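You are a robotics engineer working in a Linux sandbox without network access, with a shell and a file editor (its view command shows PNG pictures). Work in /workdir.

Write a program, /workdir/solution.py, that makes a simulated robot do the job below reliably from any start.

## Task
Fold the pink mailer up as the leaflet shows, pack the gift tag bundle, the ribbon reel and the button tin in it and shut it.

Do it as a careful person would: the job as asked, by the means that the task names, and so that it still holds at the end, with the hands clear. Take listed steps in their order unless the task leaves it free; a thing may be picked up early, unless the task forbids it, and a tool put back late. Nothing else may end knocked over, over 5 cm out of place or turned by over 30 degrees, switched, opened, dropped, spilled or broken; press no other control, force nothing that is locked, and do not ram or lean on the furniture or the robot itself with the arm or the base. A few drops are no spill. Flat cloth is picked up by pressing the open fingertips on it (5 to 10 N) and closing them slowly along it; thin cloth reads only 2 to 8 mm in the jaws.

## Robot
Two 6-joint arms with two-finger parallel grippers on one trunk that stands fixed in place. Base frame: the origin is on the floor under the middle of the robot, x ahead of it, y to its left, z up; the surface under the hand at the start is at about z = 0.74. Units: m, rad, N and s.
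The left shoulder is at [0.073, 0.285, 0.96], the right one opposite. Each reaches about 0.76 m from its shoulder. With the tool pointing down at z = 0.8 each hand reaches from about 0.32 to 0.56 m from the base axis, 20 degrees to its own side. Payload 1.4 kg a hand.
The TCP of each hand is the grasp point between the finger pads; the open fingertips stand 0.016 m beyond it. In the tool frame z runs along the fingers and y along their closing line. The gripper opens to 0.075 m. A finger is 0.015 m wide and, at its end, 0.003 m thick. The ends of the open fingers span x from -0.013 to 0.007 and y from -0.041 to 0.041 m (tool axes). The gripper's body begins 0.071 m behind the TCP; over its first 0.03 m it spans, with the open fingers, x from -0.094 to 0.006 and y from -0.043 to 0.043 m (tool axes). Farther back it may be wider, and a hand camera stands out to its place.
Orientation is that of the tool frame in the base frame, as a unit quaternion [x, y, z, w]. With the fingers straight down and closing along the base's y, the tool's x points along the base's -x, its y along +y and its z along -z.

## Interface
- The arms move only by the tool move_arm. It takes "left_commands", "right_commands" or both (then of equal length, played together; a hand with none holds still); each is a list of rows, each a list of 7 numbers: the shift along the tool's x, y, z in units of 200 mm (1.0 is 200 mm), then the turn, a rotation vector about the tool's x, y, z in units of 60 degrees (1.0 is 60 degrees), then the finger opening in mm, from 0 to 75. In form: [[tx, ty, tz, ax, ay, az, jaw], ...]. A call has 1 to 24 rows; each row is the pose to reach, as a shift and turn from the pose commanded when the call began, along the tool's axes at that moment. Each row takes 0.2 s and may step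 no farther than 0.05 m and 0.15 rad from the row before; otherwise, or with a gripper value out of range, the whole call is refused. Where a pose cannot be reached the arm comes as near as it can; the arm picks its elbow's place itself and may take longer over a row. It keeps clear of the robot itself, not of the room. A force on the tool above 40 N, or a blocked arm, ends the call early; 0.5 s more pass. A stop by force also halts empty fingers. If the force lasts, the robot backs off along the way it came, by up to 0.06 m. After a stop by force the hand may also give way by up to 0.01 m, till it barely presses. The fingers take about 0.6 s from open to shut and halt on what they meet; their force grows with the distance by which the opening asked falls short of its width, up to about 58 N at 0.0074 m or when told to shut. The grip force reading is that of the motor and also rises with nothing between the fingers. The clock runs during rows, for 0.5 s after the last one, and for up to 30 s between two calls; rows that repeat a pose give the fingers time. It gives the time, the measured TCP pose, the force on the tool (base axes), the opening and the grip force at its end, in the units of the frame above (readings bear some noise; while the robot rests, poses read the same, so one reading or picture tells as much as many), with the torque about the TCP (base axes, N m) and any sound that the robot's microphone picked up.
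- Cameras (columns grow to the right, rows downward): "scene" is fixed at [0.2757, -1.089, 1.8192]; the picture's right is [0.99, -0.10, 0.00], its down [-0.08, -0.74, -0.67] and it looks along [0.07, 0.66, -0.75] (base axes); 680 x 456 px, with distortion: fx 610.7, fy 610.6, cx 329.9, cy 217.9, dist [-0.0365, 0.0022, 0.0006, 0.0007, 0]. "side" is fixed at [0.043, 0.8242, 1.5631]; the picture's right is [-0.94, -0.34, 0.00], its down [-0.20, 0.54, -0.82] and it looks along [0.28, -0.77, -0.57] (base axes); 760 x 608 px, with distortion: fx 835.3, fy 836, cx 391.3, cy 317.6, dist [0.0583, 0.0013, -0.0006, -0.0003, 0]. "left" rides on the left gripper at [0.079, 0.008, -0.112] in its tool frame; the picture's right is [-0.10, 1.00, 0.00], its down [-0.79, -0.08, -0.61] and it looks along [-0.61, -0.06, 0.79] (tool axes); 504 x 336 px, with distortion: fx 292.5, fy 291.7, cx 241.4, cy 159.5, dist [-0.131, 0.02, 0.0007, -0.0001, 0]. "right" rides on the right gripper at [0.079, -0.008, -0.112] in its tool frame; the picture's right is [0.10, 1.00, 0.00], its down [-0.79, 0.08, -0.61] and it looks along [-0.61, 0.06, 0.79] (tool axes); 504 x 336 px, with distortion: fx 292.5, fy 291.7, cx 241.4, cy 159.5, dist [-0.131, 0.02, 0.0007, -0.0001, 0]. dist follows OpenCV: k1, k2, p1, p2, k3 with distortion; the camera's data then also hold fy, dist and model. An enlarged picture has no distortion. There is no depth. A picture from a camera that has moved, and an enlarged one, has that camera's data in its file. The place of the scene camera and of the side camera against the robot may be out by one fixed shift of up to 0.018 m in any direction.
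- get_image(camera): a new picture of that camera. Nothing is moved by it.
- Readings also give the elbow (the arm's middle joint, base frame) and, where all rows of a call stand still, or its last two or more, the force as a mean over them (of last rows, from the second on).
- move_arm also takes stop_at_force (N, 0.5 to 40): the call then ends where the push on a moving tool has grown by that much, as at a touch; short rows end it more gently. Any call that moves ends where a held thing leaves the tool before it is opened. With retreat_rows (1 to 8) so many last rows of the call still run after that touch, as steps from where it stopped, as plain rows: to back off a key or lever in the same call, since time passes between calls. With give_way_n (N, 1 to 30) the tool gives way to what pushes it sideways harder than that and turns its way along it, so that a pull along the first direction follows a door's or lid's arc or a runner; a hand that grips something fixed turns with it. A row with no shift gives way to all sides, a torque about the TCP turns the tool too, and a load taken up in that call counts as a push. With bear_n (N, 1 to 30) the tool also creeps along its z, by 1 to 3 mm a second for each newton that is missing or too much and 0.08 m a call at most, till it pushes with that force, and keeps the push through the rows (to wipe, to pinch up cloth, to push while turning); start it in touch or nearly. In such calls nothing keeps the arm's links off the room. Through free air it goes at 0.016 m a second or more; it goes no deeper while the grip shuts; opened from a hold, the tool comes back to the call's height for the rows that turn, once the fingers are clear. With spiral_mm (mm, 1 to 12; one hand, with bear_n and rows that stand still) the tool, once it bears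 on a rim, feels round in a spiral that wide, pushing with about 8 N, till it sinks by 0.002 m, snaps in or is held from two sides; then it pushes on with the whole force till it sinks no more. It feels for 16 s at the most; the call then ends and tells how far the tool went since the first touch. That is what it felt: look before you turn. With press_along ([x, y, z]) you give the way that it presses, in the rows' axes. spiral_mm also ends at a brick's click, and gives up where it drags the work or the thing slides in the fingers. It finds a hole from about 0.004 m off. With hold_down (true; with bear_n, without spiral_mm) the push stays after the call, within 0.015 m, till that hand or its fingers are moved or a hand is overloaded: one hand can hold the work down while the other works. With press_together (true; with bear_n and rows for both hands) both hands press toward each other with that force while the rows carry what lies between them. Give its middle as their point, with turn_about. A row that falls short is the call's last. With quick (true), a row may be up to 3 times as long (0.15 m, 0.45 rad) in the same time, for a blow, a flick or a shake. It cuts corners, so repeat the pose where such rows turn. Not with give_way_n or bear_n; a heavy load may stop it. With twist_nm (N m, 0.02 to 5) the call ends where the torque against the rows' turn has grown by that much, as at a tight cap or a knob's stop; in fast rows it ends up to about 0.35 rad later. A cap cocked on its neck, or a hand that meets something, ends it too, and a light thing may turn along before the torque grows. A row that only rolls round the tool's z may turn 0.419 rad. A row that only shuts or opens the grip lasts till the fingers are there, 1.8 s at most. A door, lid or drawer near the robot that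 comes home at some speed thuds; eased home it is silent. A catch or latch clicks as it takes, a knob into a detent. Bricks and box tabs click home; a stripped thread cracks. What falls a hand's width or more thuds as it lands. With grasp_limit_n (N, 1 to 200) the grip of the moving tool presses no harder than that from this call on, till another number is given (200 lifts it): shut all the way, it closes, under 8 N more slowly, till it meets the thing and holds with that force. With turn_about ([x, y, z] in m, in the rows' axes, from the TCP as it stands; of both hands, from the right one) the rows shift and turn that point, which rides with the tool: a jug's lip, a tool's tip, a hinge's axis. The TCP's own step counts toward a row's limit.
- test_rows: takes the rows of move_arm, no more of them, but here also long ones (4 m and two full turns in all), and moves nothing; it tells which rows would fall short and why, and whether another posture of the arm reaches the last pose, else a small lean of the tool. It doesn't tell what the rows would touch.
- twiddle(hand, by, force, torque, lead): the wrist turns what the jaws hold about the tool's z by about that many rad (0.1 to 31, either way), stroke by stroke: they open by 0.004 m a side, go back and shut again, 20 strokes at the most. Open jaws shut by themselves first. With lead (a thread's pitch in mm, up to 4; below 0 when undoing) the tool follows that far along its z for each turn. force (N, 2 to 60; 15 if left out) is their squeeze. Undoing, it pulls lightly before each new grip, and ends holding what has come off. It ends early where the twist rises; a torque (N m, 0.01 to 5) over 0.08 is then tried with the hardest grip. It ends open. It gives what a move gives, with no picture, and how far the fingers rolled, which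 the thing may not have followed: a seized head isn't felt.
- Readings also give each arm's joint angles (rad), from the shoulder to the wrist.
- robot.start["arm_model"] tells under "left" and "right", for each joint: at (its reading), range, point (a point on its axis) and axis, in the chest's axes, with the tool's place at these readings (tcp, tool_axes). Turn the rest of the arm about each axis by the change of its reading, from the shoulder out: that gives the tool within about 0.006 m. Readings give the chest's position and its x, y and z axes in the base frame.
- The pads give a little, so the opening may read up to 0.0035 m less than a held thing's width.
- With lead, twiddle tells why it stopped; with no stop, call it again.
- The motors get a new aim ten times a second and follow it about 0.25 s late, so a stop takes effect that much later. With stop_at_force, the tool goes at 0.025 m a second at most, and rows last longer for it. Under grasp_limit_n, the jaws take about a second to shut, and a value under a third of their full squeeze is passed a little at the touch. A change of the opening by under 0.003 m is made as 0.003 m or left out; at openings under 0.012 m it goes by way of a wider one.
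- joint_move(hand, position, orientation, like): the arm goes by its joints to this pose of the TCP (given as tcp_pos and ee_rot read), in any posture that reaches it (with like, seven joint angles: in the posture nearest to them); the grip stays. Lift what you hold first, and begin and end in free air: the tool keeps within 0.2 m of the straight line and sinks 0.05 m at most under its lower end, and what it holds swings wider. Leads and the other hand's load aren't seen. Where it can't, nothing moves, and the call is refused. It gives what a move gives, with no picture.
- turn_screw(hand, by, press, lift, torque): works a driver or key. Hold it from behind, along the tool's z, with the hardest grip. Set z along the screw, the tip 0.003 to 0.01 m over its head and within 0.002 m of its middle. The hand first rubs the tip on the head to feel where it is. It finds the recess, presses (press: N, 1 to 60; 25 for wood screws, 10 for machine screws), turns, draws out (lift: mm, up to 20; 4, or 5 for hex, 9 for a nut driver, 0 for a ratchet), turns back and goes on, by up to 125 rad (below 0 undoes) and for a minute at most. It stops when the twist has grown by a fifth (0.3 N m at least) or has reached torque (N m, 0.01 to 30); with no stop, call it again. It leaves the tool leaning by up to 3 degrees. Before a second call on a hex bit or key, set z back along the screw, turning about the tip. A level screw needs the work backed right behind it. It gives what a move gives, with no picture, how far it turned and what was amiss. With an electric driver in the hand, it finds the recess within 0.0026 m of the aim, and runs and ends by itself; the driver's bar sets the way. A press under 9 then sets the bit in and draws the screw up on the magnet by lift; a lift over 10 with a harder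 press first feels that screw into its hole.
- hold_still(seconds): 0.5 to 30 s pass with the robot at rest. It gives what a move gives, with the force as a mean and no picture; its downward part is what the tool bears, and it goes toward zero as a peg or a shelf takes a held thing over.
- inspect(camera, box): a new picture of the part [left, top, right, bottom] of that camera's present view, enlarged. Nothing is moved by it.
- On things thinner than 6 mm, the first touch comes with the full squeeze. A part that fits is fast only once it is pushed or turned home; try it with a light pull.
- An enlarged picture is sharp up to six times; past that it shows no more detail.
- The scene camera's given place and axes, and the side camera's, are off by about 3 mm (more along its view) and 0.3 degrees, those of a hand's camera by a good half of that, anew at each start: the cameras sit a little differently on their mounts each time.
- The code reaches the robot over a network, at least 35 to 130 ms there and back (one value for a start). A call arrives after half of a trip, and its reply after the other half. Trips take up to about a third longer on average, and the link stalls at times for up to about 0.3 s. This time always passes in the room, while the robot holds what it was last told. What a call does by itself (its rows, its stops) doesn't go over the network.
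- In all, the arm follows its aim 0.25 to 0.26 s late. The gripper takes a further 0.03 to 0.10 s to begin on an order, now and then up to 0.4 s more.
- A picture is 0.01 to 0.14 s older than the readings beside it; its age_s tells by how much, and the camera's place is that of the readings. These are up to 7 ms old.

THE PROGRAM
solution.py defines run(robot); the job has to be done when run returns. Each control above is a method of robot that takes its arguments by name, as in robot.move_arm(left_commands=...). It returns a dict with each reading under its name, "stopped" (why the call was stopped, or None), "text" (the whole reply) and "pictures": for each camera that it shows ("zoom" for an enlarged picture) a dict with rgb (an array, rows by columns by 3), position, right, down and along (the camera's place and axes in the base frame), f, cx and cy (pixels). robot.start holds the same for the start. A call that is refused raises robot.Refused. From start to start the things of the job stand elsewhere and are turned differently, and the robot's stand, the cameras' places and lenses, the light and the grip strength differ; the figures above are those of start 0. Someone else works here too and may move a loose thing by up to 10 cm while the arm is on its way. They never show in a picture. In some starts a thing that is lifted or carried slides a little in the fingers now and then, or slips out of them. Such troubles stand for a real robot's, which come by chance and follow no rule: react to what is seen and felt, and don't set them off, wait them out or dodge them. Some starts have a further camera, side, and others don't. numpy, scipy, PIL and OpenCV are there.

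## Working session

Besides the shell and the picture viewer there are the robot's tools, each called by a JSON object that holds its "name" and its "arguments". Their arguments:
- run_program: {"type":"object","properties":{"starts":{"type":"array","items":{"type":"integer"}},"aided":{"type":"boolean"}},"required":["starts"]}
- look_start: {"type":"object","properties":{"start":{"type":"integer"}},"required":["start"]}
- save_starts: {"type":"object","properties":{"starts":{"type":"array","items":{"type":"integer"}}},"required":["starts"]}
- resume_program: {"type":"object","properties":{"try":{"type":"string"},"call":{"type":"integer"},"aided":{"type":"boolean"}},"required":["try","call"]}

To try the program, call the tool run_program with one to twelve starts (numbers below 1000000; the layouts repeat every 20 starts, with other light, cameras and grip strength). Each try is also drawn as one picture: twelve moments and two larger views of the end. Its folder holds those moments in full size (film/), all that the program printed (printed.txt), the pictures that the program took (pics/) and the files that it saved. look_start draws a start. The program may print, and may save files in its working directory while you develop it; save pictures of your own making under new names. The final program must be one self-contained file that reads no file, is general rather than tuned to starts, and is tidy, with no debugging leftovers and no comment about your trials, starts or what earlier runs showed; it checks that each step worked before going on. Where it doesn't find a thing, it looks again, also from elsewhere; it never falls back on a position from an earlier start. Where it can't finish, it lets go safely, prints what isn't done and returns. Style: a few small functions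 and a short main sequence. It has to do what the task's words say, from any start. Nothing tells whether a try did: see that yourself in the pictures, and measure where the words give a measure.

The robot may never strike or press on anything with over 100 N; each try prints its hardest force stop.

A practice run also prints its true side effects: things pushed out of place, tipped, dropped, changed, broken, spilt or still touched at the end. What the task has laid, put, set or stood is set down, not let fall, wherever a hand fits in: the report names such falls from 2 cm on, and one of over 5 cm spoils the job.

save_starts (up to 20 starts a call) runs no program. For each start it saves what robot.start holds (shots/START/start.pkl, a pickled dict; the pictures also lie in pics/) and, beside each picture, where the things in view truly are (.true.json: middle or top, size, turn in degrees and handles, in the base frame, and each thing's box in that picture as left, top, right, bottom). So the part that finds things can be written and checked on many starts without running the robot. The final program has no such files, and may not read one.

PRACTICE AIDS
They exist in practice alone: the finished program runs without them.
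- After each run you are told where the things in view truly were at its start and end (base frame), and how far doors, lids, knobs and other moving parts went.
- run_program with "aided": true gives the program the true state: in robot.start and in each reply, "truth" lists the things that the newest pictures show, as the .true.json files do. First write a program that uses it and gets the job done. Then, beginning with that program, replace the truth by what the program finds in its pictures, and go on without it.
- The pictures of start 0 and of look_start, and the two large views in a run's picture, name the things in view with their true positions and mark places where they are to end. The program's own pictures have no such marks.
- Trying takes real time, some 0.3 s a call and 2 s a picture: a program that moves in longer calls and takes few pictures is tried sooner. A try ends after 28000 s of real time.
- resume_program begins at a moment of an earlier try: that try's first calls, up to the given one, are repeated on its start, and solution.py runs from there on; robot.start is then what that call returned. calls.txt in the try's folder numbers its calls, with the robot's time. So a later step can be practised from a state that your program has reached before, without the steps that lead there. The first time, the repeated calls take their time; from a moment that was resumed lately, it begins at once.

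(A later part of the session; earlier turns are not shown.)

```bash
cd /workdir/dev; cat core.py box.py; cat dbg.py; cat x1.py; cat old/v079/x1.py; cat mk.sh
```

```text
import re
from contextlib import suppress
import numpy as np
import cv2
from scipy.optimize import least_squares

X, Y, Z = np.eye(3)
SIDES = ('left', 'right')
DOWN = np.diag([-1., 1, -1])


def unit(v):
    v = np.asarray(v, float)
    return v / np.linalg.norm(v)


def expm(v):
    return cv2.Rodrigues(np.asarray(v, float))[0]


def logm(R):
    return cv2.Rodrigues(np.ascontiguousarray(R[:3, :3]))[0].ravel()


def rot(axis, deg):
    return expm(unit(axis) * np.radians(deg))


def pose(p=(0, 0, 0), R=np.eye(3)):
    T = np.eye(4)
    T[:3, :3], T[:3, 3] = R, p
    return T


def inv(T):
    return pose(-T[:3, :3].T @ T[:3, 3], T[:3, :3].T)


def app(T, p):
    return np.asarray(p, float) @ T[:3, :3].T + T[:3, 3]


def about(point, R):
    return pose(point - R @ point, R)


def nudge(x, centre=np.zeros(3)):
    return pose(x[:3]) @ about(centre, expm(x[3:6]))


def blend(A, B, s):
    return pose(A[:3, 3] + s * (B[:3, 3] - A[:3, 3]), A[:3, :3] @ expm(s * logm(inv(A) @ B)))


def gap(A, B):
    return np.linalg.norm(B[:3, 3] - A[:3, 3]), np.linalg.norm(logm(inv(A) @ B))


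def heading(T):
    return np.degrees(logm(T)[2])


def spread(poses, step, turn):
    """Places along a list of poses, counted in poses, that lie at most a step and a turn apart."""
    counts = [max(1, int(np.ceil(max(np.divide(gap(A, B), (step, turn))) - 1e-6))) for A, B in zip(poses, poses[1:])]
    return np.concatenate([i + np.arange(1, n + 1) / n for i, n in enumerate(counts)])


def between(poses, s):
    i = min(int(s), len(poses) - 2)
    return blend(poses[i], poses[i + 1], s - i)


def divide(A, targets, step, turn):
    return [between([A] + targets, s) for s in spread([A] + targets, step, turn)]


def quat_matrix(q):
    q = unit(q)
    return expm(unit(q[:3]) * 2 * np.arccos(np.clip(q[3], -1, 1)))


class Failed(Exception):
    pass


class Halted(Failed):
    pass


JOINTS = [0, 1, 3, 4, 5, 6]
STIFF = np.array([80., 80, 80, 10, 10, 10])
FLEX = np.array([0, 0.04, 0.06, 0.12, 0.12, 0])
BORNE = np.triu(np.ones((4, 4)))[[0, 0, 1, 2, 3, 3]] * [14.4, 9.6, 4.6, 9.3]
TIP = pose([0, 0, 0.016])
MARGIN = np.array([0.08, 0.08, 0.08, 0.15, 0.1, 0.1])


class Arm:
    load = np.zeros(6)

    def __init__(self, start, side):
        m = start['arm_model'][side]
        chest = np.array(start['chest position'])
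        self.side, self.tag, self.sign = side, side[0].upper(), 1 if side == 'left' else -1
        self.rest = np.radians([-10 * self.sign, 50, 90, 40, 90, 0])
        self.zero = np.array(m['at'])[JOINTS]
        self.range = np.array(m['range'])[JOINTS]
        self.points = np.array(m['point'])[JOINTS] + chest
        self.axes = np.array([unit(m['axis'][j]) for j in JOINTS])
        self.home = pose(np.array(m['tcp']) + chest, expm(logm(np.array(m['tool_axes']).T)))
        self.offset, self.seat = np.zeros(6), np.zeros(3)
        self.mount = np.eye(4)
        self.trim = np.zeros((2, 6))
        self.jaw = 1000 * start[side + '_finger_gap']
        self.update(start)
        self.cmd, self.qc = self.read.copy(), self.q.copy()
        self.goal = self.tip()

    def update(self, reply):
        s = self.side
        self.posture = dict(position=reply[s + '_tcp_pos'], orientation=reply[s + '_ee_rot'], like=reply[s + '_joint angles'])
        self.read = pose(reply[s + '_tcp_pos'], quat_matrix(reply[s + '_ee_rot']))
        self.q = np.array(reply[s + '_joint angles'])[JOINTS]
        self.q = (self.q + self.ik(self.read, self.q, limits=False)[0]) / 2
        self.force = np.array(reply[s + '_contact_force'])
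        self.width = 1000 * reply[s + '_finger_gap']

    def row(self, T, jaw):
        D = inv(self.cmd) @ T
        return [float(x) for x in (*D[:3, 3] / 0.2, *logm(D) / np.radians(60), np.clip(jaw, 0, 75))]

    def chain(self, q):
        T, P, A = np.eye(4), [], []
        for p, a, d in zip(self.points, self.axes, q - self.zero):
            P.append(app(T, p))
            A.append(T[:3, :3] @ a)
            T = T @ about(p, expm(a * d))
        return T @ self.home, np.array(P), np.array(A)

    def fk(self, q):
        return self.chain(q)[0]

    def ik(self, T, q, limits=True, tool=np.eye(4), offset=0):
        """Joint angles for a pose; at a joint's end the place is kept and the turn gives."""
        w = np.array([1, 1, 1, .03, .03, .03])
        lo, hi = self.range[:, 0] + MARGIN, self.range[:, 1] - MARGIN
        for _ in range(50):
            C, P, A = self.chain(q + offset)
            C = C @ tool
            e = np.r_[T[:3, 3] - C[:3, 3], logm(T[:3, :3] @ C[:3, :3].T)] * w
            J = np.vstack([np.cross(A, C[:3, 3] - P).T, A.T]) * w[:, None]
            d = np.linalg.solve(J.T @ J + 5e-6 * np.eye(6), J.T @ e)
            if limits:
                J[:, ((q <= lo) & (d < 0)) | ((q >= hi) & (d > 0))] = 0
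                d = np.linalg.solve(J.T @ J + 5e-6 * np.eye(6), J.T @ e)
            if np.abs(d).max() < 2e-4:
                break
            q = q + d * min(1, 0.3 / np.abs(d).max())
            if limits:
                q = np.clip(q, lo, hi)
        return q, (np.linalg.norm(e[:3]), np.linalg.norm(e[3:]) / w[3])

    def weight(self, q):
        """The moment of the arm's own weight on each joint."""
        T, P, A = self.chain(q)
        places = np.array([(P[1] + P[2]) / 2, (P[2] + P[3]) / 2, (P[3] + P[4]) / 2, app(T, [-.044, 0, -.11])])
        d = places - P[:, None]
        return ((A[:, 1:2] * d[..., 0] - A[:, :1] * d[..., 1]) * BORNE).sum(1)

    def bend(self, q):
        return self.offset + FLEX * self.weight(q) / STIFF

    def true(self, q):
        return pose(self.seat) @ self.fk(q + self.bend(q))

    def tip(self, q=None):
        return self.true(self.q if q is None else q) @ TIP

    def solve(self, T, q=None):
        q = self.q if q is None else q
        for _ in range(2):
            q, error = self.ik(pose(-self.seat) @ T, q, tool=TIP, offset=self.bend(q))
        return q, error

    def lag(self, q):
        """How far each joint trails its command, going down and going up; friction grows with the weight borne."""
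        width = np.array([0.38, 0.43, 0.4, 1.45, 1.2, 1.05]) + 0.125 * np.abs(self.weight(q)) * [0, 1, 1, 0, 0, 0]
        return np.radians(np.array([-width, width]) + [0, -0.12, -0.14, 0, 0, 0]) + self.trim

    def plan(self, path, push):
        """Joint commands that carry the fingertip along path despite the joints' friction."""
        out, q, at = [], self.q, self.q.copy()
        for T, F in zip(path, push):
            q, e = self.solve(T, q)
            if e[0] > 0.004 or e[1] > 0.6:
                raise Halted('the %s hand cannot reach %s' % (self.side, T[:3, 3].round(3)))
            s = np.clip((q - at) / np.radians(0.35), -1, 1)
            _, P, A = self.chain(q)
            load = (np.cross(A, T[:3, 3] - self.seat - P) @ F[:3] + A @ F[3:]) / STIFF * 1.12
            lag = self.lag(q)
            at = np.where(np.abs(s) == 1, q, at)
            out.append(q + lag.mean(0) + s * (lag[1] - lag[0]) / 2 + load)
        self.want, self.way, self.load = q, s, F
        return out


class Rig:
    def __init__(self, robot):
        self.robot = robot
        self.arms = [Arm(robot.start, s) for s in SIDES]
        self.clicks = 0

    def note(self, reply):
        for a in self.arms:
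            a.update(reply)
        self.clicks += 'click' in str(reply.get('heard'))

    def anchor(self, arm):
        """Makes the pose where a hand stands its commanded pose, which is unknown after a row fell short."""
        arm.cmd, arm.qc = arm.read.copy(), arm.q.copy()
        with suppress(self.robot.Refused):
            self.note(self.robot.joint_move(hand=arm.side, **arm.posture))

    def play(self, commands, jaws={}, carry=False, **options):
        """Sends joint commands {arm: [q, ...]} of equal length as rows. False: what was carried has slipped."""
        arms, commands = list(commands), {a: np.clip(q, *(a.range + [0.025, -0.025]).T) for a, q in commands.items()}
        todo = [{a: (a.fk(q[i]), jaws[a][i] if a in jaws else a.jaw) for a, q in commands.items()} for i in range(len(commands[arms[0]]))]
        while todo:
            rows, last = [], {a: a.cmd for a in arms}
            for i, aim in enumerate(todo):
                k = max(int(max(np.divide(gap(last[a], aim[a][0]), (0.049, 0.147)))) + 1 for a in arms)
                if len(rows) + k > 24:
                    break
                rows += [(i, {a: (blend(last[a], aim[a][0], (j + 1) / k), aim[a][1]) for a in arms}) for j in range(k)]
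                last = {a: aim[a][0] for a in arms}
            reply = self.robot.move_arm(**{a.side + '_commands': [a.row(*r[a]) for _, r in rows] for a in arms}, **options)
            self.note(reply)
            stop = reply['stopped'] or next((k for k in reply if 'out of reach' in k), None)
            done = min(int(re.search(r'row (\d+)', stop + ' row 99')[1]), len(rows)) if stop else len(rows)
            for a in arms:
                a.cmd, a.jaw = rows[done - 1][1][a]
                a.qc = commands[a][-1]
            todo = todo[rows[done - 1][0] + 1:]
            if stop:
                for a in self.arms:
                    if reply['stopped']:
                        a.cmd, a.qc = a.read.copy(), a.q.copy()
                    elif a in arms:
                        self.anchor(a)
                if carry or 'left the tool' not in stop:
                    for a in arms:
                        a.goal, a.load = a.tip(), np.zeros(6)
                    if 'left the tool' in stop:
                        return False
                    raise Halted('a move was cut short')
                if not todo:
                    return self.play({a: q[-1:] for a, q in commands.items()}, **options)
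        for a in arms:
            a.qc = commands[a][-1]
        return True

    def move(self, paths, step=0.035, turn=0.12, jaw={}, push={}, free=False, wait=0, **options):
        """Carries each arm's fingertip through its poses; jaw is an opening or one per pose, push a force on the work."""
        paths = {a: [a.goal] + (p if isinstance(p, list) else [p]) for a, p in paths.items()}
        places = {a: spread(p, step, turn) for a, p in paths.items()}
        n = max(map(len, places.values()))
        before, commands, jaws = {a: a.q for a in paths}, {}, {}
        for a, p in paths.items():
            s = np.interp(np.linspace(0, 1, n + 1)[1:], np.linspace(0, 1, len(places[a]) + 1), np.r_[0, places[a]])
            dense = [between(p, x) for x in s]
            loads = [a.load] + (push[a] if isinstance(push.get(a), list) else [push.get(a, np.zeros(6))] * (len(p) - 1))
            loads = np.array([np.r_[F, np.zeros(6 - len(F))] for F in loads])
            commands[a] = a.plan(dense, np.array([np.interp(s, range(len(p)), F) for F in loads.T]).T)
            j = jaw.get(a, a.jaw)
            jaws[a] = list(np.interp(s, range(len(p)), [a.jaw, *j])) if np.ndim(j) else [j] * n
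            commands[a] += commands[a][-1:] * wait
            jaws[a] += jaws[a][-1:] * wait
        for a, p in paths.items():
            a.goal = p[-1]
        ok = self.play(commands, jaws, **options)
        if ok and free:
            for a in paths:
                for j in np.flatnonzero((np.abs(a.way) == 1) & ((a.q - before[a]) * a.way > np.radians(0.3))):
                    k = int(a.way[j] > 0)
                    a.trim[k, j] += 0.15 * np.clip(a.qc[j] - a.q[j] - a.lag(a.q)[k, j], -0.01, 0.01)
        return ok

    def jaws(self, arm, opening, rows=2, **options):
        """Opens or shuts a hand where it stands."""
        self.play({arm: [arm.qc] * rows}, {arm: [opening] * rows}, **options)

    def settle(self, arms, tol=0.0015, tries=3):
        for _ in range(tries):
            off = [a for a in arms if gap(a.tip(), a.goal)[0] > tol]
            if not off:
                return
            commands = {}
            for a in off:
                T, P, A = a.chain(a.q + a.offset)
                p = a.tip()[:3, 3]
                J = np.cross(A, p - a.seat - P).T
                held, lag = a.qc - a.q, a.lag(a.q)
                e = a.solve(a.goal)[0] - a.q
                w = np.where(np.abs(e) > np.radians(0.2), 1, 0.05) * np.array([1, .6, .6, 1.5, 2, 0])
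                e = w * np.linalg.solve(J @ (J * w).T + 1e-4 * np.eye(3), a.goal[:3, 3] - p).dot(J)
                e *= min(1, 0.025 / np.abs(e).max())
                s = np.sign(e) * (np.abs(e) > np.radians(0.08))
                lead = np.where(s > 0, np.maximum(lag[1], held), np.minimum(lag[0], held))
                aim = np.where(s != 0, a.q + 0.75 * e + lead, a.q + 0.7 * held)
                commands[a] = [aim - 0.25 * s * np.abs(lead - held), aim]
            self.play(commands)


def project(cam, P):
    V = (np.asarray(P, float) - cam['position']) @ np.array([cam['right'], cam['down'], cam['along']]).T
    x, y = V[..., 0] / V[..., 2], V[..., 1] / V[..., 2]
    if 'dist' in cam:
        k1, k2, p1, p2, k3 = cam['dist']
        r = x * x + y * y
        g = 1 + k1 * r + k2 * r * r + k3 * r ** 3
        x, y = x * g + 2 * p1 * x * y + p2 * (r + 2 * x * x), y * g + p1 * (r + 2 * y * y) + 2 * p2 * x * y
    return np.stack([cam['f'] * x + cam['cx'], cam.get('fy', cam['f']) * y + cam['cy']], -1)


def mirrored(half):
    return half + [(u, -v) for u, v in half[::-1]]


CARD = 0.003
PANELS = {
    'base': (None, (51.3, 0), (-1, 0), mirrored([(-51.3, 93.2), (51.3, 93.2)])),
    'front': ('base', (-51.3, 0), (-1, 0), mirrored([(-94.2, 0), (-95.6, 5.3), (-99.4, 9.1), (-104.7, 10.5), (-104.7, 91), (-51.3, 91)])[:-1]),
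    'back': ('base', (51.3, 0), (1, 0), mirrored([(51.3, 91), (104.7, 91)])),
    'lid': ('back', (104.7, 0), (1, 0), mirrored([(104.7, 83), (205, 83)])),
    'flap': ('lid', (204, 0), (1, 0), mirrored([(204, 78), (230, 78), (241, 75), (249, 67), (252, 56)]))}
for tag, s in (('L', 1), ('R', -1)):
    ear = [(102.2, 90), (100.5, 112.7), (86, 138), (57.3, 138), (54.3, 134.3), (54.3, 90)]
    for name, parent, hinge, outline in (
            ('front ear', 'front', 90, [(-u, v) for u, v in ear]),
            ('back ear', 'back', 90, ear),
            ('outer', 'base', 93.2, [(-53.2, 93.2), (-53.2, 146.3), (53.2, 146.3), (53.2, 93.2)]),
            ('top', 'outer' + tag, 146.3, [(-49, 146.3), (-49, 153.3), (49, 153.3), (49, 146.3)]),
            ('inner', 'top' + tag, 153.3, [(-49, 153.3), (-46, 204.7), (46, 204.7), (49, 153.3)]),
            ('wing', 'lid', 82, [(108.7, 82), (111, 94.3), (119, 105), (133.8, 116.5), (150, 125.8), (183.5, 125.8), (198, 82)])):
        PANELS[name + tag] = (parent, (0, s * hinge), (0, s), [(u, s * v) for u, v in outline])


def frames(angles):
    """Where each panel lies in the mailer's frame for these hinge angles (degrees); the base's own is its tilt off the table."""
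    F = {}
    for name, (parent, hinge, out, _) in PANELS.items():
        F[name] = F.get(parent, np.eye(4)) @ about(np.r_[hinge, 1.5] / 1000, rot(np.cross([*out, 0], Z), angles.get(name, 0)))
    return F


# ---------------- dev harness ----------------
import pickle, os, sys, glob, json, time, traceback
np.set_printoptions(suppress=True, linewidth=170, precision=2)
TRUTH={};CLOCK=[0,0]
def log(*a):
    with open('log.txt','a') as f: print('%4d'%CLOCK[1],*a,file=f)
def bp(B): return '(%.1f %.1f %.1f)'%(B[0,3]*1e3,B[1,3]*1e3,heading(B))
def truth_box():
    m=TRUTH.get('pink mailer')
    return pose([*m['centre'][:2],0.74],rot(Z,m['yaw']+90))@pose([-.0513*(1-np.cos(np.radians(m['tilt']))),0,0]) if m else None
def short(n): return ''.join(w[0].upper() if w in('left','right') else w[:2] for w in n.split()[2:] if w not in('wall',))
KEY={'fr':'front','ba':'back','li':'lid','tufl':'flap'}
for t in'LR': KEY.update({t+'frea':'front ear'+t,t+'baea':'back ear'+t,t+'ou':'outer'+t,t+'to':'top'+t,t+'in':'inner'+t,t+'liwi':'wing'+t})
def true_angles():
    o={KEY.get(short(n),n):t['now'] for n,t in TRUTH.items() if 'now' in t and 'mailer' in n}
    if 'pink mailer' in TRUTH: o['base']=TRUTH['pink mailer']['tilt']
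    return o
def abbr(h): return h.replace('front ear','fe').replace('back ear','be').replace('outer','o').replace('inner','i').replace('wing','w').replace('top','t')
def caller(n=2):
    names=[f.name for f in traceback.extract_stack()[:-n] if f.name not in('<lambda>','until','g','w','move','play','_traced','run','<module>','stroke','<listcomp>','<dictcomp>')]
    return '/'.join(names[-2:])
class Count:
    def __init__(s,robot): s.r=robot;s.start=robot.start;s.Refused=robot.Refused
    def __getattr__(s,k):
        f=getattr(s.r,k)
        def g(**kw):
            try: r=f(**kw)
            except s.Refused as e: log('REFUSED',k,e);raise
            CLOCK[1]+=1;CLOCK[0]=r.get('clock',CLOCK[0])
            if k in('get_image','inspect'): TRUTH.update({t['name']:t for t in r.get('truth',[])})
            else:
                s.last=r
                if r.get('stopped'): log('STOP',caller(),r['stopped'][:200 if 'limit' in r['stopped'] else 60])
                for key,v in r.items():
                    if not re.match('stops so|left_|right_|clock|chest|text|truth|stopped|pictures|(left|right) joints',key): log('HEARD',caller(),key,str(v)[:80])
            return r
        return g
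OWN=('Arm','Rig','Eyes','Job')
class _P(pickle.Pickler):
    def persistent_id(s,o):
        if isinstance(o,Count): return 'robot'
        if isinstance(o,type) and o.__name__ in OWN: return o.__name__
    def reducer_override(s,o):
        if type(o).__name__ in OWN: return object.__new__,(type(o),),o.__dict__
        return NotImplemented
def state(r): return [r.get('clock',0)/1000]+[x for s in SIDES for x in (*r[s+'_joint angles'],*r[s+'_tcp_pos'])]
STEP=[0]
def keep(job,label=''):
    c=job.rig.robot
    if not hasattr(c.__dict__.get('last'),'get'): return
    name='ck%d_%d'%(STEP[0],CLOCK[1])
    with open(name+'.pkl','wb') as f: _P(f).dump((job,STEP[0],CLOCK[1]))
    json.dump(state({**c.last,'clock':CLOCK[0]}),open(name+'.json','w'));log('CK',name,label,'t=%.0f'%CLOCK[0])
def take(c):
    me=np.array(state(c.start))
    d,f=min((np.abs(np.array(json.load(open(f)))-me).sum(),f) for f in sorted(glob.glob('/workdir/runs/*/ck*.json'))[::-1])
    class U(pickle.Unpickler):
        def persistent_load(s,k): return c if k=='robot' else globals()[k]
    job,STEP[0],CLOCK[1]=U(open(f[:-4]+'pkl','rb')).load();log('RESUMED',f,'%.4f'%d);job.rig.clicks=0
    return job
def hook(cls,name,after):
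    f=getattr(cls,name)
    def w(*a,**k):
        r=f(*a,**k);after(r,*a,**k);return r
    setattr(cls,name,w)
def slim(c): return {**{k:v for k,v in c.items() if k not in('red','hint','rgb')},'jpg':cv2.imencode('.jpg',c['rgb'],[cv2.IMWRITE_JPEG_QUALITY,97,cv2.IMWRITE_JPEG_SAMPLING_FACTOR,0x111111])[1]}
CAMS=[]
def _close(f):
    def w(self,*a):
        TRUTH.clear();CAMS[:]=f(self,*a);return list(CAMS)
    return w
Eyes.close=_close(Eyes.close)
def measured(r,self,B0,angles,before,loose):
    B,ang=r;Bt,at=truth_box(),true_angles();s='look %s %s'%(caller(),bp(B))
    d=inv(B0)@B
    if gap(B0,B)[0]>.004 or abs(heading(d))>1.5: s+=' moved'+bp(d)
    if Bt is not None:
        if not hasattr(self,'gauge'): self.gauge=B@inv(Bt)
        s+=' err'+bp(inv(self.gauge@Bt)@B)
    for h in ang:
        if loose.get(h,0)>2.5 or abs(ang[h]-at.get(h,ang[h]))>6: s+=' %s=%.0f/%s'%(abbr(h),ang[h],'%.0f'%at[h] if h in at else '?')
    log(s)
    with open('look%04d.pkl'%CLOCK[1],'wb') as f: pickle.dump(dict(cams=[slim(c) for c in CAMS],prior=(B0,dict(angles),dict(before),loose),fit=r,Bt=Bt,at=at,gauge=getattr(self,'gauge',None),who=caller(),things={n:TRUTH.get(n) for n in THINGS}),f)
hook(Eyes,'measure',measured)
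def aligned(r,self,B):
    Bt=truth_box()
    if Bt is not None: self.gauge=B@inv(Bt)
    log('align',bp(B),'true',Bt is not None and bp(Bt),{k:(app(T,self.fixed[k]['position'])-self.fixed[k]['position']).__mul__(1000).round().tolist() for k,T in self.shift.items()})
hook(Eyes,'align',aligned)
MIS=[]
hook(Eyes,'calibrate',lambda r,self:MIS.__setitem__(slice(None),r))
hook(Eyes,'survey',lambda r,self,*a:log('survey',len(self.places),np.round(MIS,1),[(np.degrees(a.offset).round(1).tolist(),(a.seat*1000).round().tolist()) for a in self.rig.arms]))
_find=find_thing
SCORE=[];_match=match_thing
def match_thing(*a):
    r=_match(*a);SCORE.append(r[0]);return r
def find_thing(cams,name,*a,**k):
    SCORE.clear()
    T=_find(cams,name,*a,**k);t=TRUTH.get(name)
    if len(cams)==1: pickle.dump(dict(cams=[slim(c) for c in cams],name=name,a=a,k=k,t=t),open('thing%04d.pkl'%CLOCK[1],'wb'))
    log('thing',caller(1).split('/')[0],name.split()[1],'%.2f'%max(SCORE[1::2]),T is not None and bp(T),t and '(%.1f %.1f %.0f) z%.0f'%(t['centre'][0]*1e3,t['centre'][1]*1e3,t.get('yaw',0),t['centre'][2]*1e3-740))
    return T
def where(job,a,label=''):
    B=job.B;f=lambda v:'(%.0f %.0f %.0f)'%tuple(v);log(label,a.tag,f(app(inv(B),a.tip()[:3,3])*1000),'e'+f(B[:3,:3].T@(a.tip()-a.goal)[:3,3]*1000),'F'+f(B[:3,:3].T@a.force),'w%.1f'%a.width)
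hook(Bench,'pinch',lambda r,self,arm,*a:where(self,arm,'pinched '+caller()))
def _pre(cls,name):
    f=getattr(cls,name)
    def w(self,*a,**k):
        keep(self,name);return f(self,*a,**k)
    setattr(cls,name,w)
for cls,name in((Walls,'fold_back'),(Tray,'fold_side'),(Lid,'fold_wing'),(Lid,'lower_lid')): _pre(cls,name)
UNTIL=[99];TRACE=set();JOB=[]
def _traced(r,self,commands,*a,**k):
    names={f.name:f.lineno for f in traceback.extract_stack()}
    for n in TRACE&set(names):
        for arm in commands:
            if arm is not JOB[0].holder and not {'stand_by','step_aside','lay'}&set(names): where(JOB[0],arm,'~%s:%d'%(n,names[n]))
    for n in set(SNAP)&set(names) if not {'stand_by','settle'}&set(names) else []: snap(JOB[0],n,[h+a.tag*(h in('wing','outer','top','inner')) for a in list(commands)[:1] for h in SNAP[n]])
SNAP={}
hook(Rig,'play',_traced)
def run(robot):
    c=Count(robot);t0=time.time()
    job=take(c) if robot.start.get('clock',0)>1 else Job(c)
    steps=job.steps();end='done';JOB.append(job)
    try:
        while STEP[0]<min(len(steps),UNTIL[0]):
            keep(job,steps[STEP[0]][0]);steps[STEP[0]][1]();STEP[0]+=1
        keep(job,'end')
    except (Failed,robot.Refused) as e:
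        end='FAILED %s @ %s'%(e,'/'.join(f.name for f in traceback.extract_tb(e.__traceback__)[1:] if f.name not in('<lambda>','until','w')))
    except Exception: end='CRASH '+traceback.format_exc()[-500:]
    TRUTH.clear()
    for k in job.eyes.fixed: c.get_image(camera=k)
    log(end,'t=%.0f real=%.0f'%(CLOCK[0],time.time()-t0),' '.join('%s=%.0f'%(abbr(h),v) for h,v in true_angles().items()))
    print(end[:200])
def snap(job,label,hinges=(),cam=None):
    TRUTH.clear()
    if isinstance(cam,Arm): job.eyes.hand(cam)
    else: job.eyes.zooms(job.B,job.angles)
    at,Bt=true_angles(),truth_box()
    log('snap',label,' '.join('%s=%.0f'%(abbr(h),at.get(h,np.nan)) for h in hinges),Bt is not None and bp(inv(job.B)@job.eyes.gauge@Bt))
_cov=covered
def covered(cam,B):
    r=_cov(cam,B);log('covered',r,*['%s(%.0f %.0f %.0f)'%(n.split()[1],*app(inv(truth_box()),TRUTH[n]['centre'])*1000) for n in THINGS if n in TRUTH and truth_box() is not None]);pickle.dump(dict(cam=slim(cam),B=B),open('cover%04d.pkl'%CLOCK[1],'wb'));return r
TRACE|={'lower_lid','press_lid'}
SNAP.update(lower_lid=('lid','flap'))
N=[0]
def once(r,self,*a):
    self.stand_by(*self.rig.arms);self.rig.robot.hold_still(seconds=3);snap(self,'end',('lid','flap','wingL','wingR','base'));N[0]+=1
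    if true_angles().get('lid',0)>85 or N[0]>1: raise Failed('once')
hook(Lid,'lower_lid',once)
TRACE|={'put_in','fold_side','lower_lid','press_lid','raise_base','flip_front','fetch'}
SNAP.update(lower_lid=('lid','flap'))
_shut=Lid.shut
def shut(self):
    try: _shut(self)
    finally:
        self.rig.robot.hold_still(seconds=5);snap(self,'end',('lid','flap','wingL','wingR','base'))
Lid.shut=shut
#!/bin/bash
# dev build: mk.sh [extra.py ...]; final build: mk.sh final
cd /workdir/dev
if [ "$1" = final ]; then cat core.py box.py vis.py items.py cal.py job.py main.py > /workdir/solution.py
else cat core.py box.py vis.py items.py cal.py job.py main.py dbg.py "$@" > /workdir/solution.py; fi
```

```bash
cd /workdir/runs; grep -n "" 079_start100/log.txt | sed -n 1,200p | cut -c1-230
```

```text
1:  14 survey 1 [0.4 0.6 0.9 0.4 0.9 0.7] [([-0.0, 0.1, 0.1, 0.2, 1.1, -4.0], [2.0, -0.0, 4.0]), ([0.0, -0.3, -0.3, -1.3, 1.1, 2.4], [-2.0, 0.0, 2.0])]
2:  17 align (336.5 -104.1 -3.9) true (334.0 -105.0 -4.0) {'scene': [-6.0, 0.0, -7.0], 'side': [-2.0, 2.0, -7.0]}
3:  26 thing find tag 0.91 (318.0 173.0 -96.0) (321.0 162.0 -96) z8
4:  26 thing find reel 0.83 (461.0 -369.0 0.0) (456.0 -371.0 135) z8
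5:  26 thing find tin 0.89 (433.0 -527.0 0.0) (429.0 -527.0 -59) z8
6:  28 thing sight tag 0.90 (322.0 165.0 -96.0) (321.0 162.0 -96) z8
7:  38 thing find tag 0.91 (278.0 203.0 -90.0) (281.0 193.0 -91) z8
8:  38 thing find reel 0.83 (461.0 -369.0 0.0) (456.0 -371.0 135) z8
9:  38 thing find tin 0.89 (434.0 -526.0 0.0) (429.0 -527.0 -59) z8
10:  40 thing sight tag 0.90 (281.0 195.0 -90.0) (281.0 193.0 -91) z8
11:  50 thing find tag 0.89 (372.0 338.0 -90.0) (377.0 329.0 -90) z8
12:  50 thing find reel 0.83 (461.0 -369.0 0.0) (456.0 -371.0 135) z8
13:  50 thing find tin 0.90 (434.0 -526.0 0.0) (429.0 -527.0 -59) z8
14:  55 look drag/look (336.3 -104.2 -3.9) err(-0.2 -0.1 -0.0)
15:  66 look drag/look (385.0 9.5 -4.1) moved(-9.6 -6.7 -1.1) err(-0.3 0.5 -0.2)
16:  84 survey 2 [0.8 0.7 1.4 0.4 1.5 0.6 1.3 0.6 0.9 0.7 0.6 0.5 1.5 0.7 1.8 1.2 1.  0.6] [([-0.1, 0.2, -0.3, 0.3, 0.8, -4.2], [3.0, -0.0, 1.0]), ([0.0, -0.2, -0.4, -1.2, 1.2, 2.6], [-3.0, 0.0, 1.0])]
17:  87 align (385.2 9.0 -4.3) true (383.0 8.0 -4.0) {'scene': [-6.0, -2.0, -6.0], 'side': [-5.0, 3.0, -8.0]}
18:  87 CK ck1_87 fold the front and back walls t=105
19:  88 ~flip_front:1009 R (-80 -48 23) e(-5 -3 -4) F(0 1 3) w72.0
20:  92 look flip_front/look (385.2 9.6 -4.3) err(-0.0 0.6 -0.0)
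21:  93 ~flip_front:1011 R (-76 -44 13) e(-1 1 -1) F(-0 0 3) w72.0
22:  94 ~flip_front:1013 R (-78 -47 3) e(-3 -2 4) F(-2 -4 7) w72.0
23:  95 ~flip_front:1014 R (-81 -46 1) e(-6 -1 1) F(-0 -3 25) w71.8
24:  96 ~flip_front:1015 R (-82 -46 0) e(-7 -1 1) F(-2 -4 24) w59.3
25:  97 ~flip_front:1017 R (-63 -45 4) e(3 0 -13) F(-1 -3 16) w9.9
26:  98 ~flip_front:1018 R (-67 -45 6) e(-1 -0 -11) F(1 -1 17) w17.3
27:  99 ~flip_front:1019 R (-73 -44 93) e(-3 1 5) F(6 7 0) w17.9
28: 104 look flip_front/look (376.2 9.9 -4.9) moved(-9.0 -0.4 -0.6) err(0.0 -0.1 0.4) front=12/?
29: 105 ~raise_base:1037 L (82 46 29) e(-8 6 -6) F(0 -0 3) w0.0
30: 106 ~raise_base:1038 L (90 40 6) e(0 -0 1) F(-0 0 3) w0.0
31: 107 ~raise_base:1039 L (88 43 1) e(-2 3 -4) F(-5 1 18) w0.0
32: 108 ~raise_base:1040 R (-120 -35 22) e(-4 -10 -3) F(1 1 3) w0.0
33: 109 ~raise_base:1041 R (-112 -24 5) e(1 1 1) F(1 1 4) w0.0
34: 111 ~raise_base:1044 R (42 -25 146) e(13 -0 4) F(-8 -4 -2) w0.0
35: 112 ~raise_base:1045 R (-73 -69 151) e(2 1 1) F(-1 1 -4) w0.0
36: 113 ~raise_base:1046 L (93 41 123) e(3 1 3) F(1 0 -4) w0.0
37: 118 look raise_base/look (377.0 8.6 -4.2) err(-0.3 0.8 0.1) base=38/38 front=15/15 back=37/?
38: 121 pinched fold_walls/fold_front R (-32 -38 95) e(2 4 6) F(-6 -2 2) w2.3
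39: 132 look fold_front/look (404.2 -17.5 17.9) err(0.4 0.5 0.2) front=89/90 back=22/23 feL=-28/-28 feR=-29/-28
40: 132 CK ck1_132 fold_back t=190
41: 135 pinched fold_walls/fold_back L (76 110 19) e(1 -0 -1) F(11 -1 -6) w2.1
42: 158 look fold_back/look (420.7 -24.9 27.4) moved(15.0 -12.4 9.5) err(-0.1 0.4 0.7) front=92/? back=89/? beL=-11/-11 beR=-22/?
43: 158 CK ck2_158 fold the ears t=234
44: 162 look hold/look (420.8 -24.7 27.4) err(0.0 0.5 0.8) front=92/? back=89/?
45: 165 pinched hold/hold L (-51 39 27) e(-1 -3 1) F(0 -2 0) w2.3
46: 173 look hold/look (416.6 -0.0 -0.9) err(-0.5 -0.9 0.4) back=87/88
47: 180 look hold/look (416.9 0.9 -0.8) err(-0.3 0.1 0.5) front=89/? back=87/?
48: 183 pinched fold/hold R (-52 -41 26) e(-1 1 0) F(-6 -2 1) w2.3
49: 191 look hold/look (415.7 -0.1 0.6) err(0.6 1.1 0.9) back=87/87
50: 209 look fold/look (417.5 -0.6 0.3) err(0.4 0.6 0.6) back=79/79 feL=96/91 beL=94/?
51: 216 look hold/look (417.4 -0.7 0.3) err(0.3 0.4 0.6) front=90/? back=79/?
52: 219 pinched fold/hold L (-50 40 27) e(2 -2 1) F(1 -1 0) w2.3
53: 227 look hold/look (416.8 -0.6 -0.3) err(0.7 0.5 0.0) back=79/79
54: 246 look fold/look (417.9 1.0 -0.6) err(-0.2 0.1 0.8) back=80/81 feR=88/94 beR=79/?
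55: 246 CK ck3_246 fold the side walls t=361
56: 246 CK ck3_246 fold_side t=361
57: 247 ~fold_side:1195 R (82 -98 74) e(-3 2 -4) F(11 -1 -3) w0.0
58: 248 ~fold_side:1195 R (52 -100 88) e(5 0 2) F(9 -2 -3) w0.0
59: 249 ~fold_side:1195 R (44 -186 83) e(2 -1 -2) F(9 -4 -3) w0.0
60: 254 look right_back/look (417.9 1.3 -0.6) err(0.8 0.5 0.7) back=90/90
61: 255 ~fold_side:1197 R (-30 -232 23) e(-2 -0 -2) F(1 -1 3) w0.0
62: 256 ~fold_side:1197 R (-27 -194 5) e(1 -4 -3) F(5 -4 -4) w0.0
63: 257 ~fold_side:1197 R (-20 -191 12) e(-5 -4 -2) F(-6 1 1) w0.0
64: 259 ~fold_side:1198 R (-13 -75 23) e(-4 3 -3) F(-5 -3 4) w45.1
65: 260 ~fold_side:1204 R (-9 -88 9) e(-2 2 -2) F(2 5 -4) w10.1
66: 261 ~fold_side:1204 R (-9 -91 9) e(-2 -1 -2) F(-2 2 0) w9.0
67: 262 ~fold_side:1204 R (-12 -90 8) e(-5 -0 -1) F(-5 -5 3) w9.2
68: 263 ~fold_side:1204 R (-12 -91 6) e(-5 -1 -3) F(-3 -2 12) w9.2
69: 264 ~fold_side:1204 R (-10 -90 8) e(-3 -0 -1) F(-5 -4 0) w9.2
70: 265 ~fold_side:1204 R (-4 -87 11) e(3 3 2) F(-5 -3 0) w24.4
71: 266 ~fold_side:1204 R (-7 -90 9) e(-0 -0 -2) F(4 4 0) w10.6
72: 267 ~fold_side:1204 R (-7 -91 8) e(-0 -1 -2) F(5 5 -0) w9.0
73: 268 ~fold_side:1204 R (-10 -90 8) e(-3 -0 -1) F(-4 -4 0) w9.2
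74: 269 ~fold_side:1204 R (-11 -92 7) e(-4 -2 -2) F(-3 -1 10) w9.2
75: 270 ~fold_side:1204 R (-8 -91 8) e(-1 -1 -1) F(-5 -4 0) w9.2
76: 271 ~fold_side:1204 R (-7 -89 10) e(-0 1 1) F(-4 -1 -1) w24.2
77: 272 ~fold_side:1204 R (-7 -90 9) e(-1 -0 -1) F(5 5 -0) w10.6
78: 273 ~fold_side:1204 R (-7 -91 9) e(-0 -1 -2) F(4 4 0) w9.0
79: 274 ~fold_side:1204 R (-10 -91 8) e(-3 -1 -1) F(-4 -5 2) w9.2
80: 275 ~fold_side:1204 R (-11 -91 7) e(-4 -1 -2) F(-3 -2 11) w9.2
81: 276 ~fold_side:1204 R (-9 -90 9) e(-2 -1 -0) F(-1 0 0) w9.2
82: 277 ~fold_side:1204 R (-8 -89 9) e(-1 1 0) F(-1 -0 1) w24.2
83: 278 ~fold_side:1205 R (-6 -88 97) e(1 1 3) F(-1 0 -5) w24.2
84: 283 look fold_side/look (417.9 -0.6 -0.6) err(-0.2 1.5 0.7) back=83/83 oR=52/? tR=42/38 iR=65/69
85: 283 CK ck3_283 fold_side t=421
86: 284 ~fold_side:1195 R (79 -98 75) e(-3 2 -5) F(10 -2 -3) w0.0
87: 285 ~fold_side:1195 R (51 -100 88) e(4 0 2) F(10 -2 -2) w0.0
88: 286 ~fold_side:1195 R (43 -186 83) e(0 -1 -2) F(8 -3 -3) w0.0
89: 291 look right_back/look (417.5 -1.0 -0.8) err(0.4 1.2 0.5) back=90/90
90: 292 ~fold_side:1200 R (-16 -184 104) e(-2 1 -1) F(6 -0 0) w35.2
91: 294 STOP fold_side/roll stopped in row 5 (right hand): the held thing left the tool;
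92: 295 ~fold_side:1201 R (-3 -70 40) e(6 7 14) F(-2 -5 11) w44.6
93: 295 ~fold_side:1201 R (-3 -70 40) e(6 7 14) F(-2 -5 11) w44.6
94: 296 ~fold_side:1204 R (4 -71 45) e(11 19 34) F(-4 -2 16) w34.3
95: 297 ~fold_side:1204 R (4 -71 44) e(11 19 33) F(-9 -6 24) w31.3
96: 298 ~fold_side:1204 R (4 -71 43) e(11 19 32) F(-10 -6 24) w29.2
97: 299 ~fold_side:1204 R (-8 -86 10) e(-2 4 -1) F(4 8 -3) w10.8
98: 300 ~fold_side:1204 R (-7 -89 10) e(-1 1 -1) F(4 8 -3) w8.7
99: 301 ~fold_side:1204 R (-10 -88 8) e(-3 2 -1) F(-5 -5 4) w9.2
100: 302 ~fold_side:1204 R (-11 -90 7) e(-4 -0 -2) F(2 3 12) w9.2
101: 303 ~fold_side:1204 R (-8 -89 9) e(-1 1 0) F(-1 2 0) w9.2
102: 304 ~fold_side:1204 R (-6 -88 9) e(1 2 0) F(-0 1 1) w24.2
103: 305 ~fold_side:1204 R (-10 -88 9) e(-3 2 -1) F(5 8 -3) w9.4
104: 306 ~fold_side:1204 R (-9 -89 9) e(-2 1 -1) F(1 6 1) w8.7
105: 307 ~fold_side:1204 R (-11 -88 8) e(-4 1 -1) F(-5 -5 3) w9.2
106: 308 ~fold_side:1204 R (-11 -90 7) e(-4 -0 -2) F(2 3 12) w9.2
107: 309 ~fold_side:1204 R (-9 -89 8) e(-2 0 -1) F(1 2 2) w9.2
108: 310 ~fold_side:1204 R (-4 -86 10) e(3 4 1) F(2 2 1) w24.2
109: 311 ~fold_side:1205 R (-4 -86 95) e(3 4 1) F(1 -1 -4) w24.2
110: 316 look fold_side/look (419.2 1.3 -0.2) err(0.1 0.5 0.1) back=87/88 oR=51/? tR=38/27 iR=67/78
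111: 316 CK ck3_316 fold_side t=472
112: 317 ~fold_side:1200 R (-15 -186 105) e(-1 -1 0) F(4 0 2) w35.2
113: 319 ~fold_side:1201 R (-7 -75 34) e(2 3 8) F(-7 -5 10) w47.6
114: 320 ~fold_side:1204 R (0 -69 35) e(7 20 25) F(-1 4 10) w45.1
115: 321 ~fold_side:1204 R (1 -71 34) e(8 19 23) F(-6 1 17) w44.6
116: 322 ~fold_side:1204 R (1 -71 33) e(8 18 23) F(-4 -0 14) w44.2
117: 323 ~fold_side:1204 R (2 -71 33) e(9 19 22) F(-0 5 5) w41.6
118: 324 ~fold_side:1204 R (2 -73 31) e(8 17 20) F(-5 3 12) w41.4
119: 325 ~fold_side:1204 R (2 -73 31) e(8 17 20) F(-5 3 13) w41.2
120: 326 ~fold_side:1204 R (-4 -77 16) e(3 13 6) F(3 8 -2) w49.7
121: 327 ~fold_side:1204 R (-4 -78 15) e(3 12 5) F(-2 6 4) w49.7
122: 328 ~fold_side:1204 R (-4 -78 15) e(3 12 5) F(-1 5 2) w49.7
123: 329 ~fold_side:1205 R (-12 -94 80) e(-6 -4 -15) F(-0 -0 -12) w49.2
124: 342 look fold_side/look (418.5 -14.1 -1.8) err(1.0 12.0 -0.5) base=0/19 back=90/89 oL=1/19 beR=90/84 oR=61/38 tR=54/3 iR=53/64
125: 344 FAILED the right side wall does not lock @ fold_sides t=500 real=1178 feL=91 front=90 tR=3 iR=64 oL=19 beL=90 oR=38 tL=0 back=89 feR=85 beR=84 base=19
```

```bash
cd /workdir/runs; cut -c1-230 079_start118/log.txt | tail -90
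```

```text
  14 survey 1 [0.5 0.5 0.5 0.2 0.6 0.7] [([-0.5, -0.4, -0.0, -1.4, 0.2, -1.7], [2.0, -1.0, 0.0]), ([-0.5, -0.2, -0.1, -2.8, -1.7, -2.3], [-2.0, 1.0, 3.0])]
  17 align (280.9 34.8 16.7) true (274.0 33.0 16.0) {'scene': [2.0, -5.0, -5.0], 'side': [9.0, -4.0, -7.0]}
  26 thing find tag 0.90 (358.0 299.0 141.0) (354.0 294.0 140) z8
  26 thing find reel 0.74 False (241.0 -234.0 152) z8
  26 thing find tin 0.86 (268.0 -353.0 0.0) (258.0 -353.0 28) z8
  31 thing find reel 0.74 False (241.0 -234.0 152) z8
  36 thing find reel 0.75 False (241.0 -234.0 152) z8
  41 thing find reel 0.75 False (241.0 -234.0 152) z8
  46 thing find reel 0.82 (250.0 -234.0 0.0) (241.0 -234.0 152) z8
  48 thing sight tag 0.91 (361.0 299.0 141.0) (354.0 294.0 140) z8
  58 thing find tag 0.89 (364.0 331.0 141.0) (363.0 328.0 139) z8
  58 thing find reel 0.74 False (241.0 -234.0 152) z8
  58 thing find tin 0.86 (268.0 -353.0 0.0) (258.0 -353.0 28) z8
  63 thing find reel 0.74 False (241.0 -234.0 152) z8
  68 thing find reel 0.75 False (241.0 -234.0 152) z8
  73 thing find reel 0.75 False (241.0 -234.0 152) z8
  78 thing find reel 0.82 (250.0 -234.0 0.0) (241.0 -234.0 152) z8
  80 thing sight reel 0.59 (251.0 -233.0 0.0) (241.0 -234.0 152) z8
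  90 thing find tag 0.89 (364.0 330.0 141.0) (363.0 328.0 139) z8
  90 thing find reel 0.46 False (373.0 -329.0 154) z8
  90 thing find tin 0.86 (268.0 -353.0 0.0) (258.0 -353.0 28) z8
  95 thing find reel 0.84 (383.0 -328.0 0.0) (373.0 -329.0 154) z8
 100 look drag/look (280.9 35.0 16.7) err(0.1 0.2 -0.0)
 110 look drag/look (284.7 -0.7 0.0) moved(-11.6 0.1 3.7) err(-0.6 0.5 -0.7)
 128 survey 2 [0.5 0.8 0.6 0.4 1.1 0.8 0.8 1.2 0.9 0.7 0.4 0.8 1.2 1.2 1.  1.4 1.  1.2] [([-0.9, -0.5, -0.1, -1.3, 0.1, -2.2], [2.0, -1.0, -1.0]), ([-0.8, -0.1, -0.1, -3.0, -1.8, -2.6], [-2.0, 1.0, 3.0])]
 131 align (287.2 0.0 -0.1) true (278.0 -3.0 0.0) {'scene': [4.0, -4.0, -5.0], 'side': [10.0, -3.0, -8.0]}
 131 CK ck1_131 fold the front and back walls t=128
 136 look drag/look (287.0 -0.0 -0.1) err(-0.2 -0.0 0.0)
 148 look drag/look (320.8 -4.1 50.3) moved(-10.6 12.7 -9.4) err(-0.5 -1.2 0.4)
 150 ~flip_front:1009 L (-71 -26 25) e(4 1 -3) F(0 -1 2) w72.2
 154 look flip_front/look (320.0 -4.3 50.4) err(-1.1 -0.7 0.5)
 155 ~flip_front:1011 L (-71 -26 16) e(4 1 2) F(0 -1 3) w72.2
 156 ~flip_front:1012 L (-73 -26 9) e(2 1 -5) F(2 2 2) w72.2
 157 ~flip_front:1012 L (-75 -26 14) e(0 1 1) F(1 1 -3) w72.2
 158 ~flip_front:1013 L (-76 -29 4) e(-1 -2 5) F(1 0 9) w71.8
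 159 ~flip_front:1014 L (-78 -27 1) e(-3 -0 2) F(2 -0 23) w71.8
 160 ~flip_front:1015 L (-78 -28 1) e(-4 -1 2) F(2 0 25) w63.6
 161 ~flip_front:1017 L (-60 -28 10) e(5 -1 -7) F(1 -1 19) w34.0
 162 ~flip_front:1018 L (-65 -28 13) e(1 -1 -5) F(0 -2 20) w41.4
 163 ~flip_front:1019 L (-75 -28 85) e(-4 -1 -3) F(0 -0 -3) w42.2
 168 look flip_front/look (316.7 -8.8 49.7) moved(-5.5 -0.4 -0.7) err(-0.9 -0.2 0.8) front=3/3
 173 look drag/look (316.6 -8.6 49.7) err(-0.8 0.1 0.8)
 184 look drag/look (329.7 -1.2 55.5) moved(-3.9 3.4 2.8) err(-0.7 -1.1 0.6)
 186 ~flip_front:1009 L (-72 -24 26) e(3 3 -1) F(-0 -0 2) w72.2
 190 look flip_front/look (329.1 -1.4 55.6) err(-1.2 -0.7 0.6)
 191 ~flip_front:1011 L (-74 -28 14) e(1 -1 0) F(1 1 3) w72.2
 192 ~flip_front:1013 L (-75 -29 5) e(0 -2 5) F(1 1 7) w71.8
 193 ~flip_front:1014 L (-77 -28 1) e(-2 -1 2) F(2 -2 24) w71.4
 194 ~flip_front:1015 L (-77 -28 1) e(-2 -1 1) F(2 -3 25) w65.1
 195 ~flip_front:1017 L (-65 -29 14) e(1 -2 -4) F(-0 2 16) w45.5
 196 ~flip_front:1018 L (-69 -29 16) e(-3 -2 -1) F(-1 -2 18) w52.9
 197 ~flip_front:1019 L (-72 -27 85) e(-1 0 -4) F(2 5 -2) w53.6
 202 look flip_front/look (329.4 -0.7 55.3) err(-0.5 -0.6 0.4) front=11/12
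 203 ~raise_base:1037 L (90 53 29) e(0 13 -6) F(-2 -1 4) w0.0
 204 ~raise_base:1038 L (91 39 6) e(1 -1 1) F(-2 -1 3) w0.0
 205 ~raise_base:1039 L (90 42 4) e(0 2 -1) F(0 -2 11) w0.0
 207 ~raise_base:1040 R (-119 -19 25) e(-3 6 -0) F(-0 -1 3) w0.0
 208 ~raise_base:1041 R (-107 -25 6) e(6 -0 2) F(-0 -1 4) w0.0
 210 ~raise_base:1044 R (50 -28 150) e(21 -3 8) F(-10 3 -1) w0.0
 211 ~raise_base:1045 R (-71 -71 152) e(4 -1 2) F(-5 5 -2) w0.0
 212 ~raise_base:1046 L (91 36 124) e(1 -4 4) F(1 -0 -6) w0.0
 217 look raise_base/look (329.7 -1.0 55.6) err(-1.5 -0.7 0.7) base=7/7 front=23/? back=8/7
 218 ~raise_base:1037 L (89 47 31) e(-1 7 -4) F(-2 -1 3) w0.0
 219 ~raise_base:1038 L (88 37 7) e(-2 -3 2) F(-1 -1 4) w0.0
 220 ~raise_base:1039 L (89 43 3) e(-1 3 -2) F(-1 1 14) w0.0
 221 ~raise_base:1040 R (-123 -24 25) e(-7 1 -0) F(0 -1 3) w0.0
 222 ~raise_base:1041 R (-112 -27 5) e(1 -2 2) F(-0 -2 4) w0.0
 224 ~raise_base:1044 R (52 -29 149) e(23 -4 7) F(-8 2 -1) w0.0
 225 ~raise_base:1045 R (-70 -71 152) e(5 -1 2) F(-6 5 -1) w0.0
 226 ~raise_base:1046 L (89 34 127) e(-1 -6 7) F(1 0 -5) w0.0
 231 look raise_base/look (330.2 -0.9 56.0) err(-0.9 -1.0 0.0) base=9/9 front=23/? back=9/8
 232 ~raise_base:1037 L (88 47 35) e(-2 7 0) F(-2 -1 3) w0.0
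 233 ~raise_base:1038 L (89 34 10) e(-1 -6 5) F(-1 0 4) w0.0
 234 HEARD fold_walls/raise_base left hand out of reach, approached as far as the arm can row 3 (row 3: the arm would meet the robot's body; short by 0.005 m and 0.017 ra
 250 look fold_walls/look (330.2 -0.5 56.0) err(-0.6 -0.9 0.0) base=9/9 back=9/8
 252 FAILED the back crease does not give @ fold_walls t=288 real=528 iR=-0 beL=0 tR=1 feR=0 oL=1 oR=1 tL=-1 back=8 wL=0 iL=-1 feL=0 lid=1 base=9
```

```bash
cd /workdir/runs/079_start118; ls; ls film | head -40; sed -n 200,216p calls.txt | cut -c1-200
```

```text
calls.txt
ck1_131.json
ck1_131.pkl
film
film.png
log.txt
look0100.pkl
look0110.pkl
look0136.pkl
look0148.pkl
look0154.pkl
look0168.pkl
look0173.pkl
look0184.pkl
look0190.pkl
look0202.pkl
look0217.pkl
look0231.pkl
look0250.pkl
pics
printed.txt
solution.py
thing0048.pkl
thing0080.pkl
00_0s.png
01_18s.png
02_26s.png
03_43s.png
04_55s.png
05_74s.png
06_90s.png
07_128s.png
08_167s.png
09_207s.png
10_246s.png
11_290s.png
200 212.6 s inspect
201 212.7 s get_image
202 212.9 s get_image
203 215.5 s move_arm
204 217.1 s move_arm
205 218.1 s move_arm
206 223.5 s move_arm
207 224.3 s move_arm
208 225.5 s move_arm
209 231.0 s move_arm
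210 234.0 s move_arm
211 237.4 s move_arm
212 240.0 s move_arm
213 241.7 s move_arm
214 241.8 s inspect
215 241.9 s inspect
216 242.0 s get_image
```

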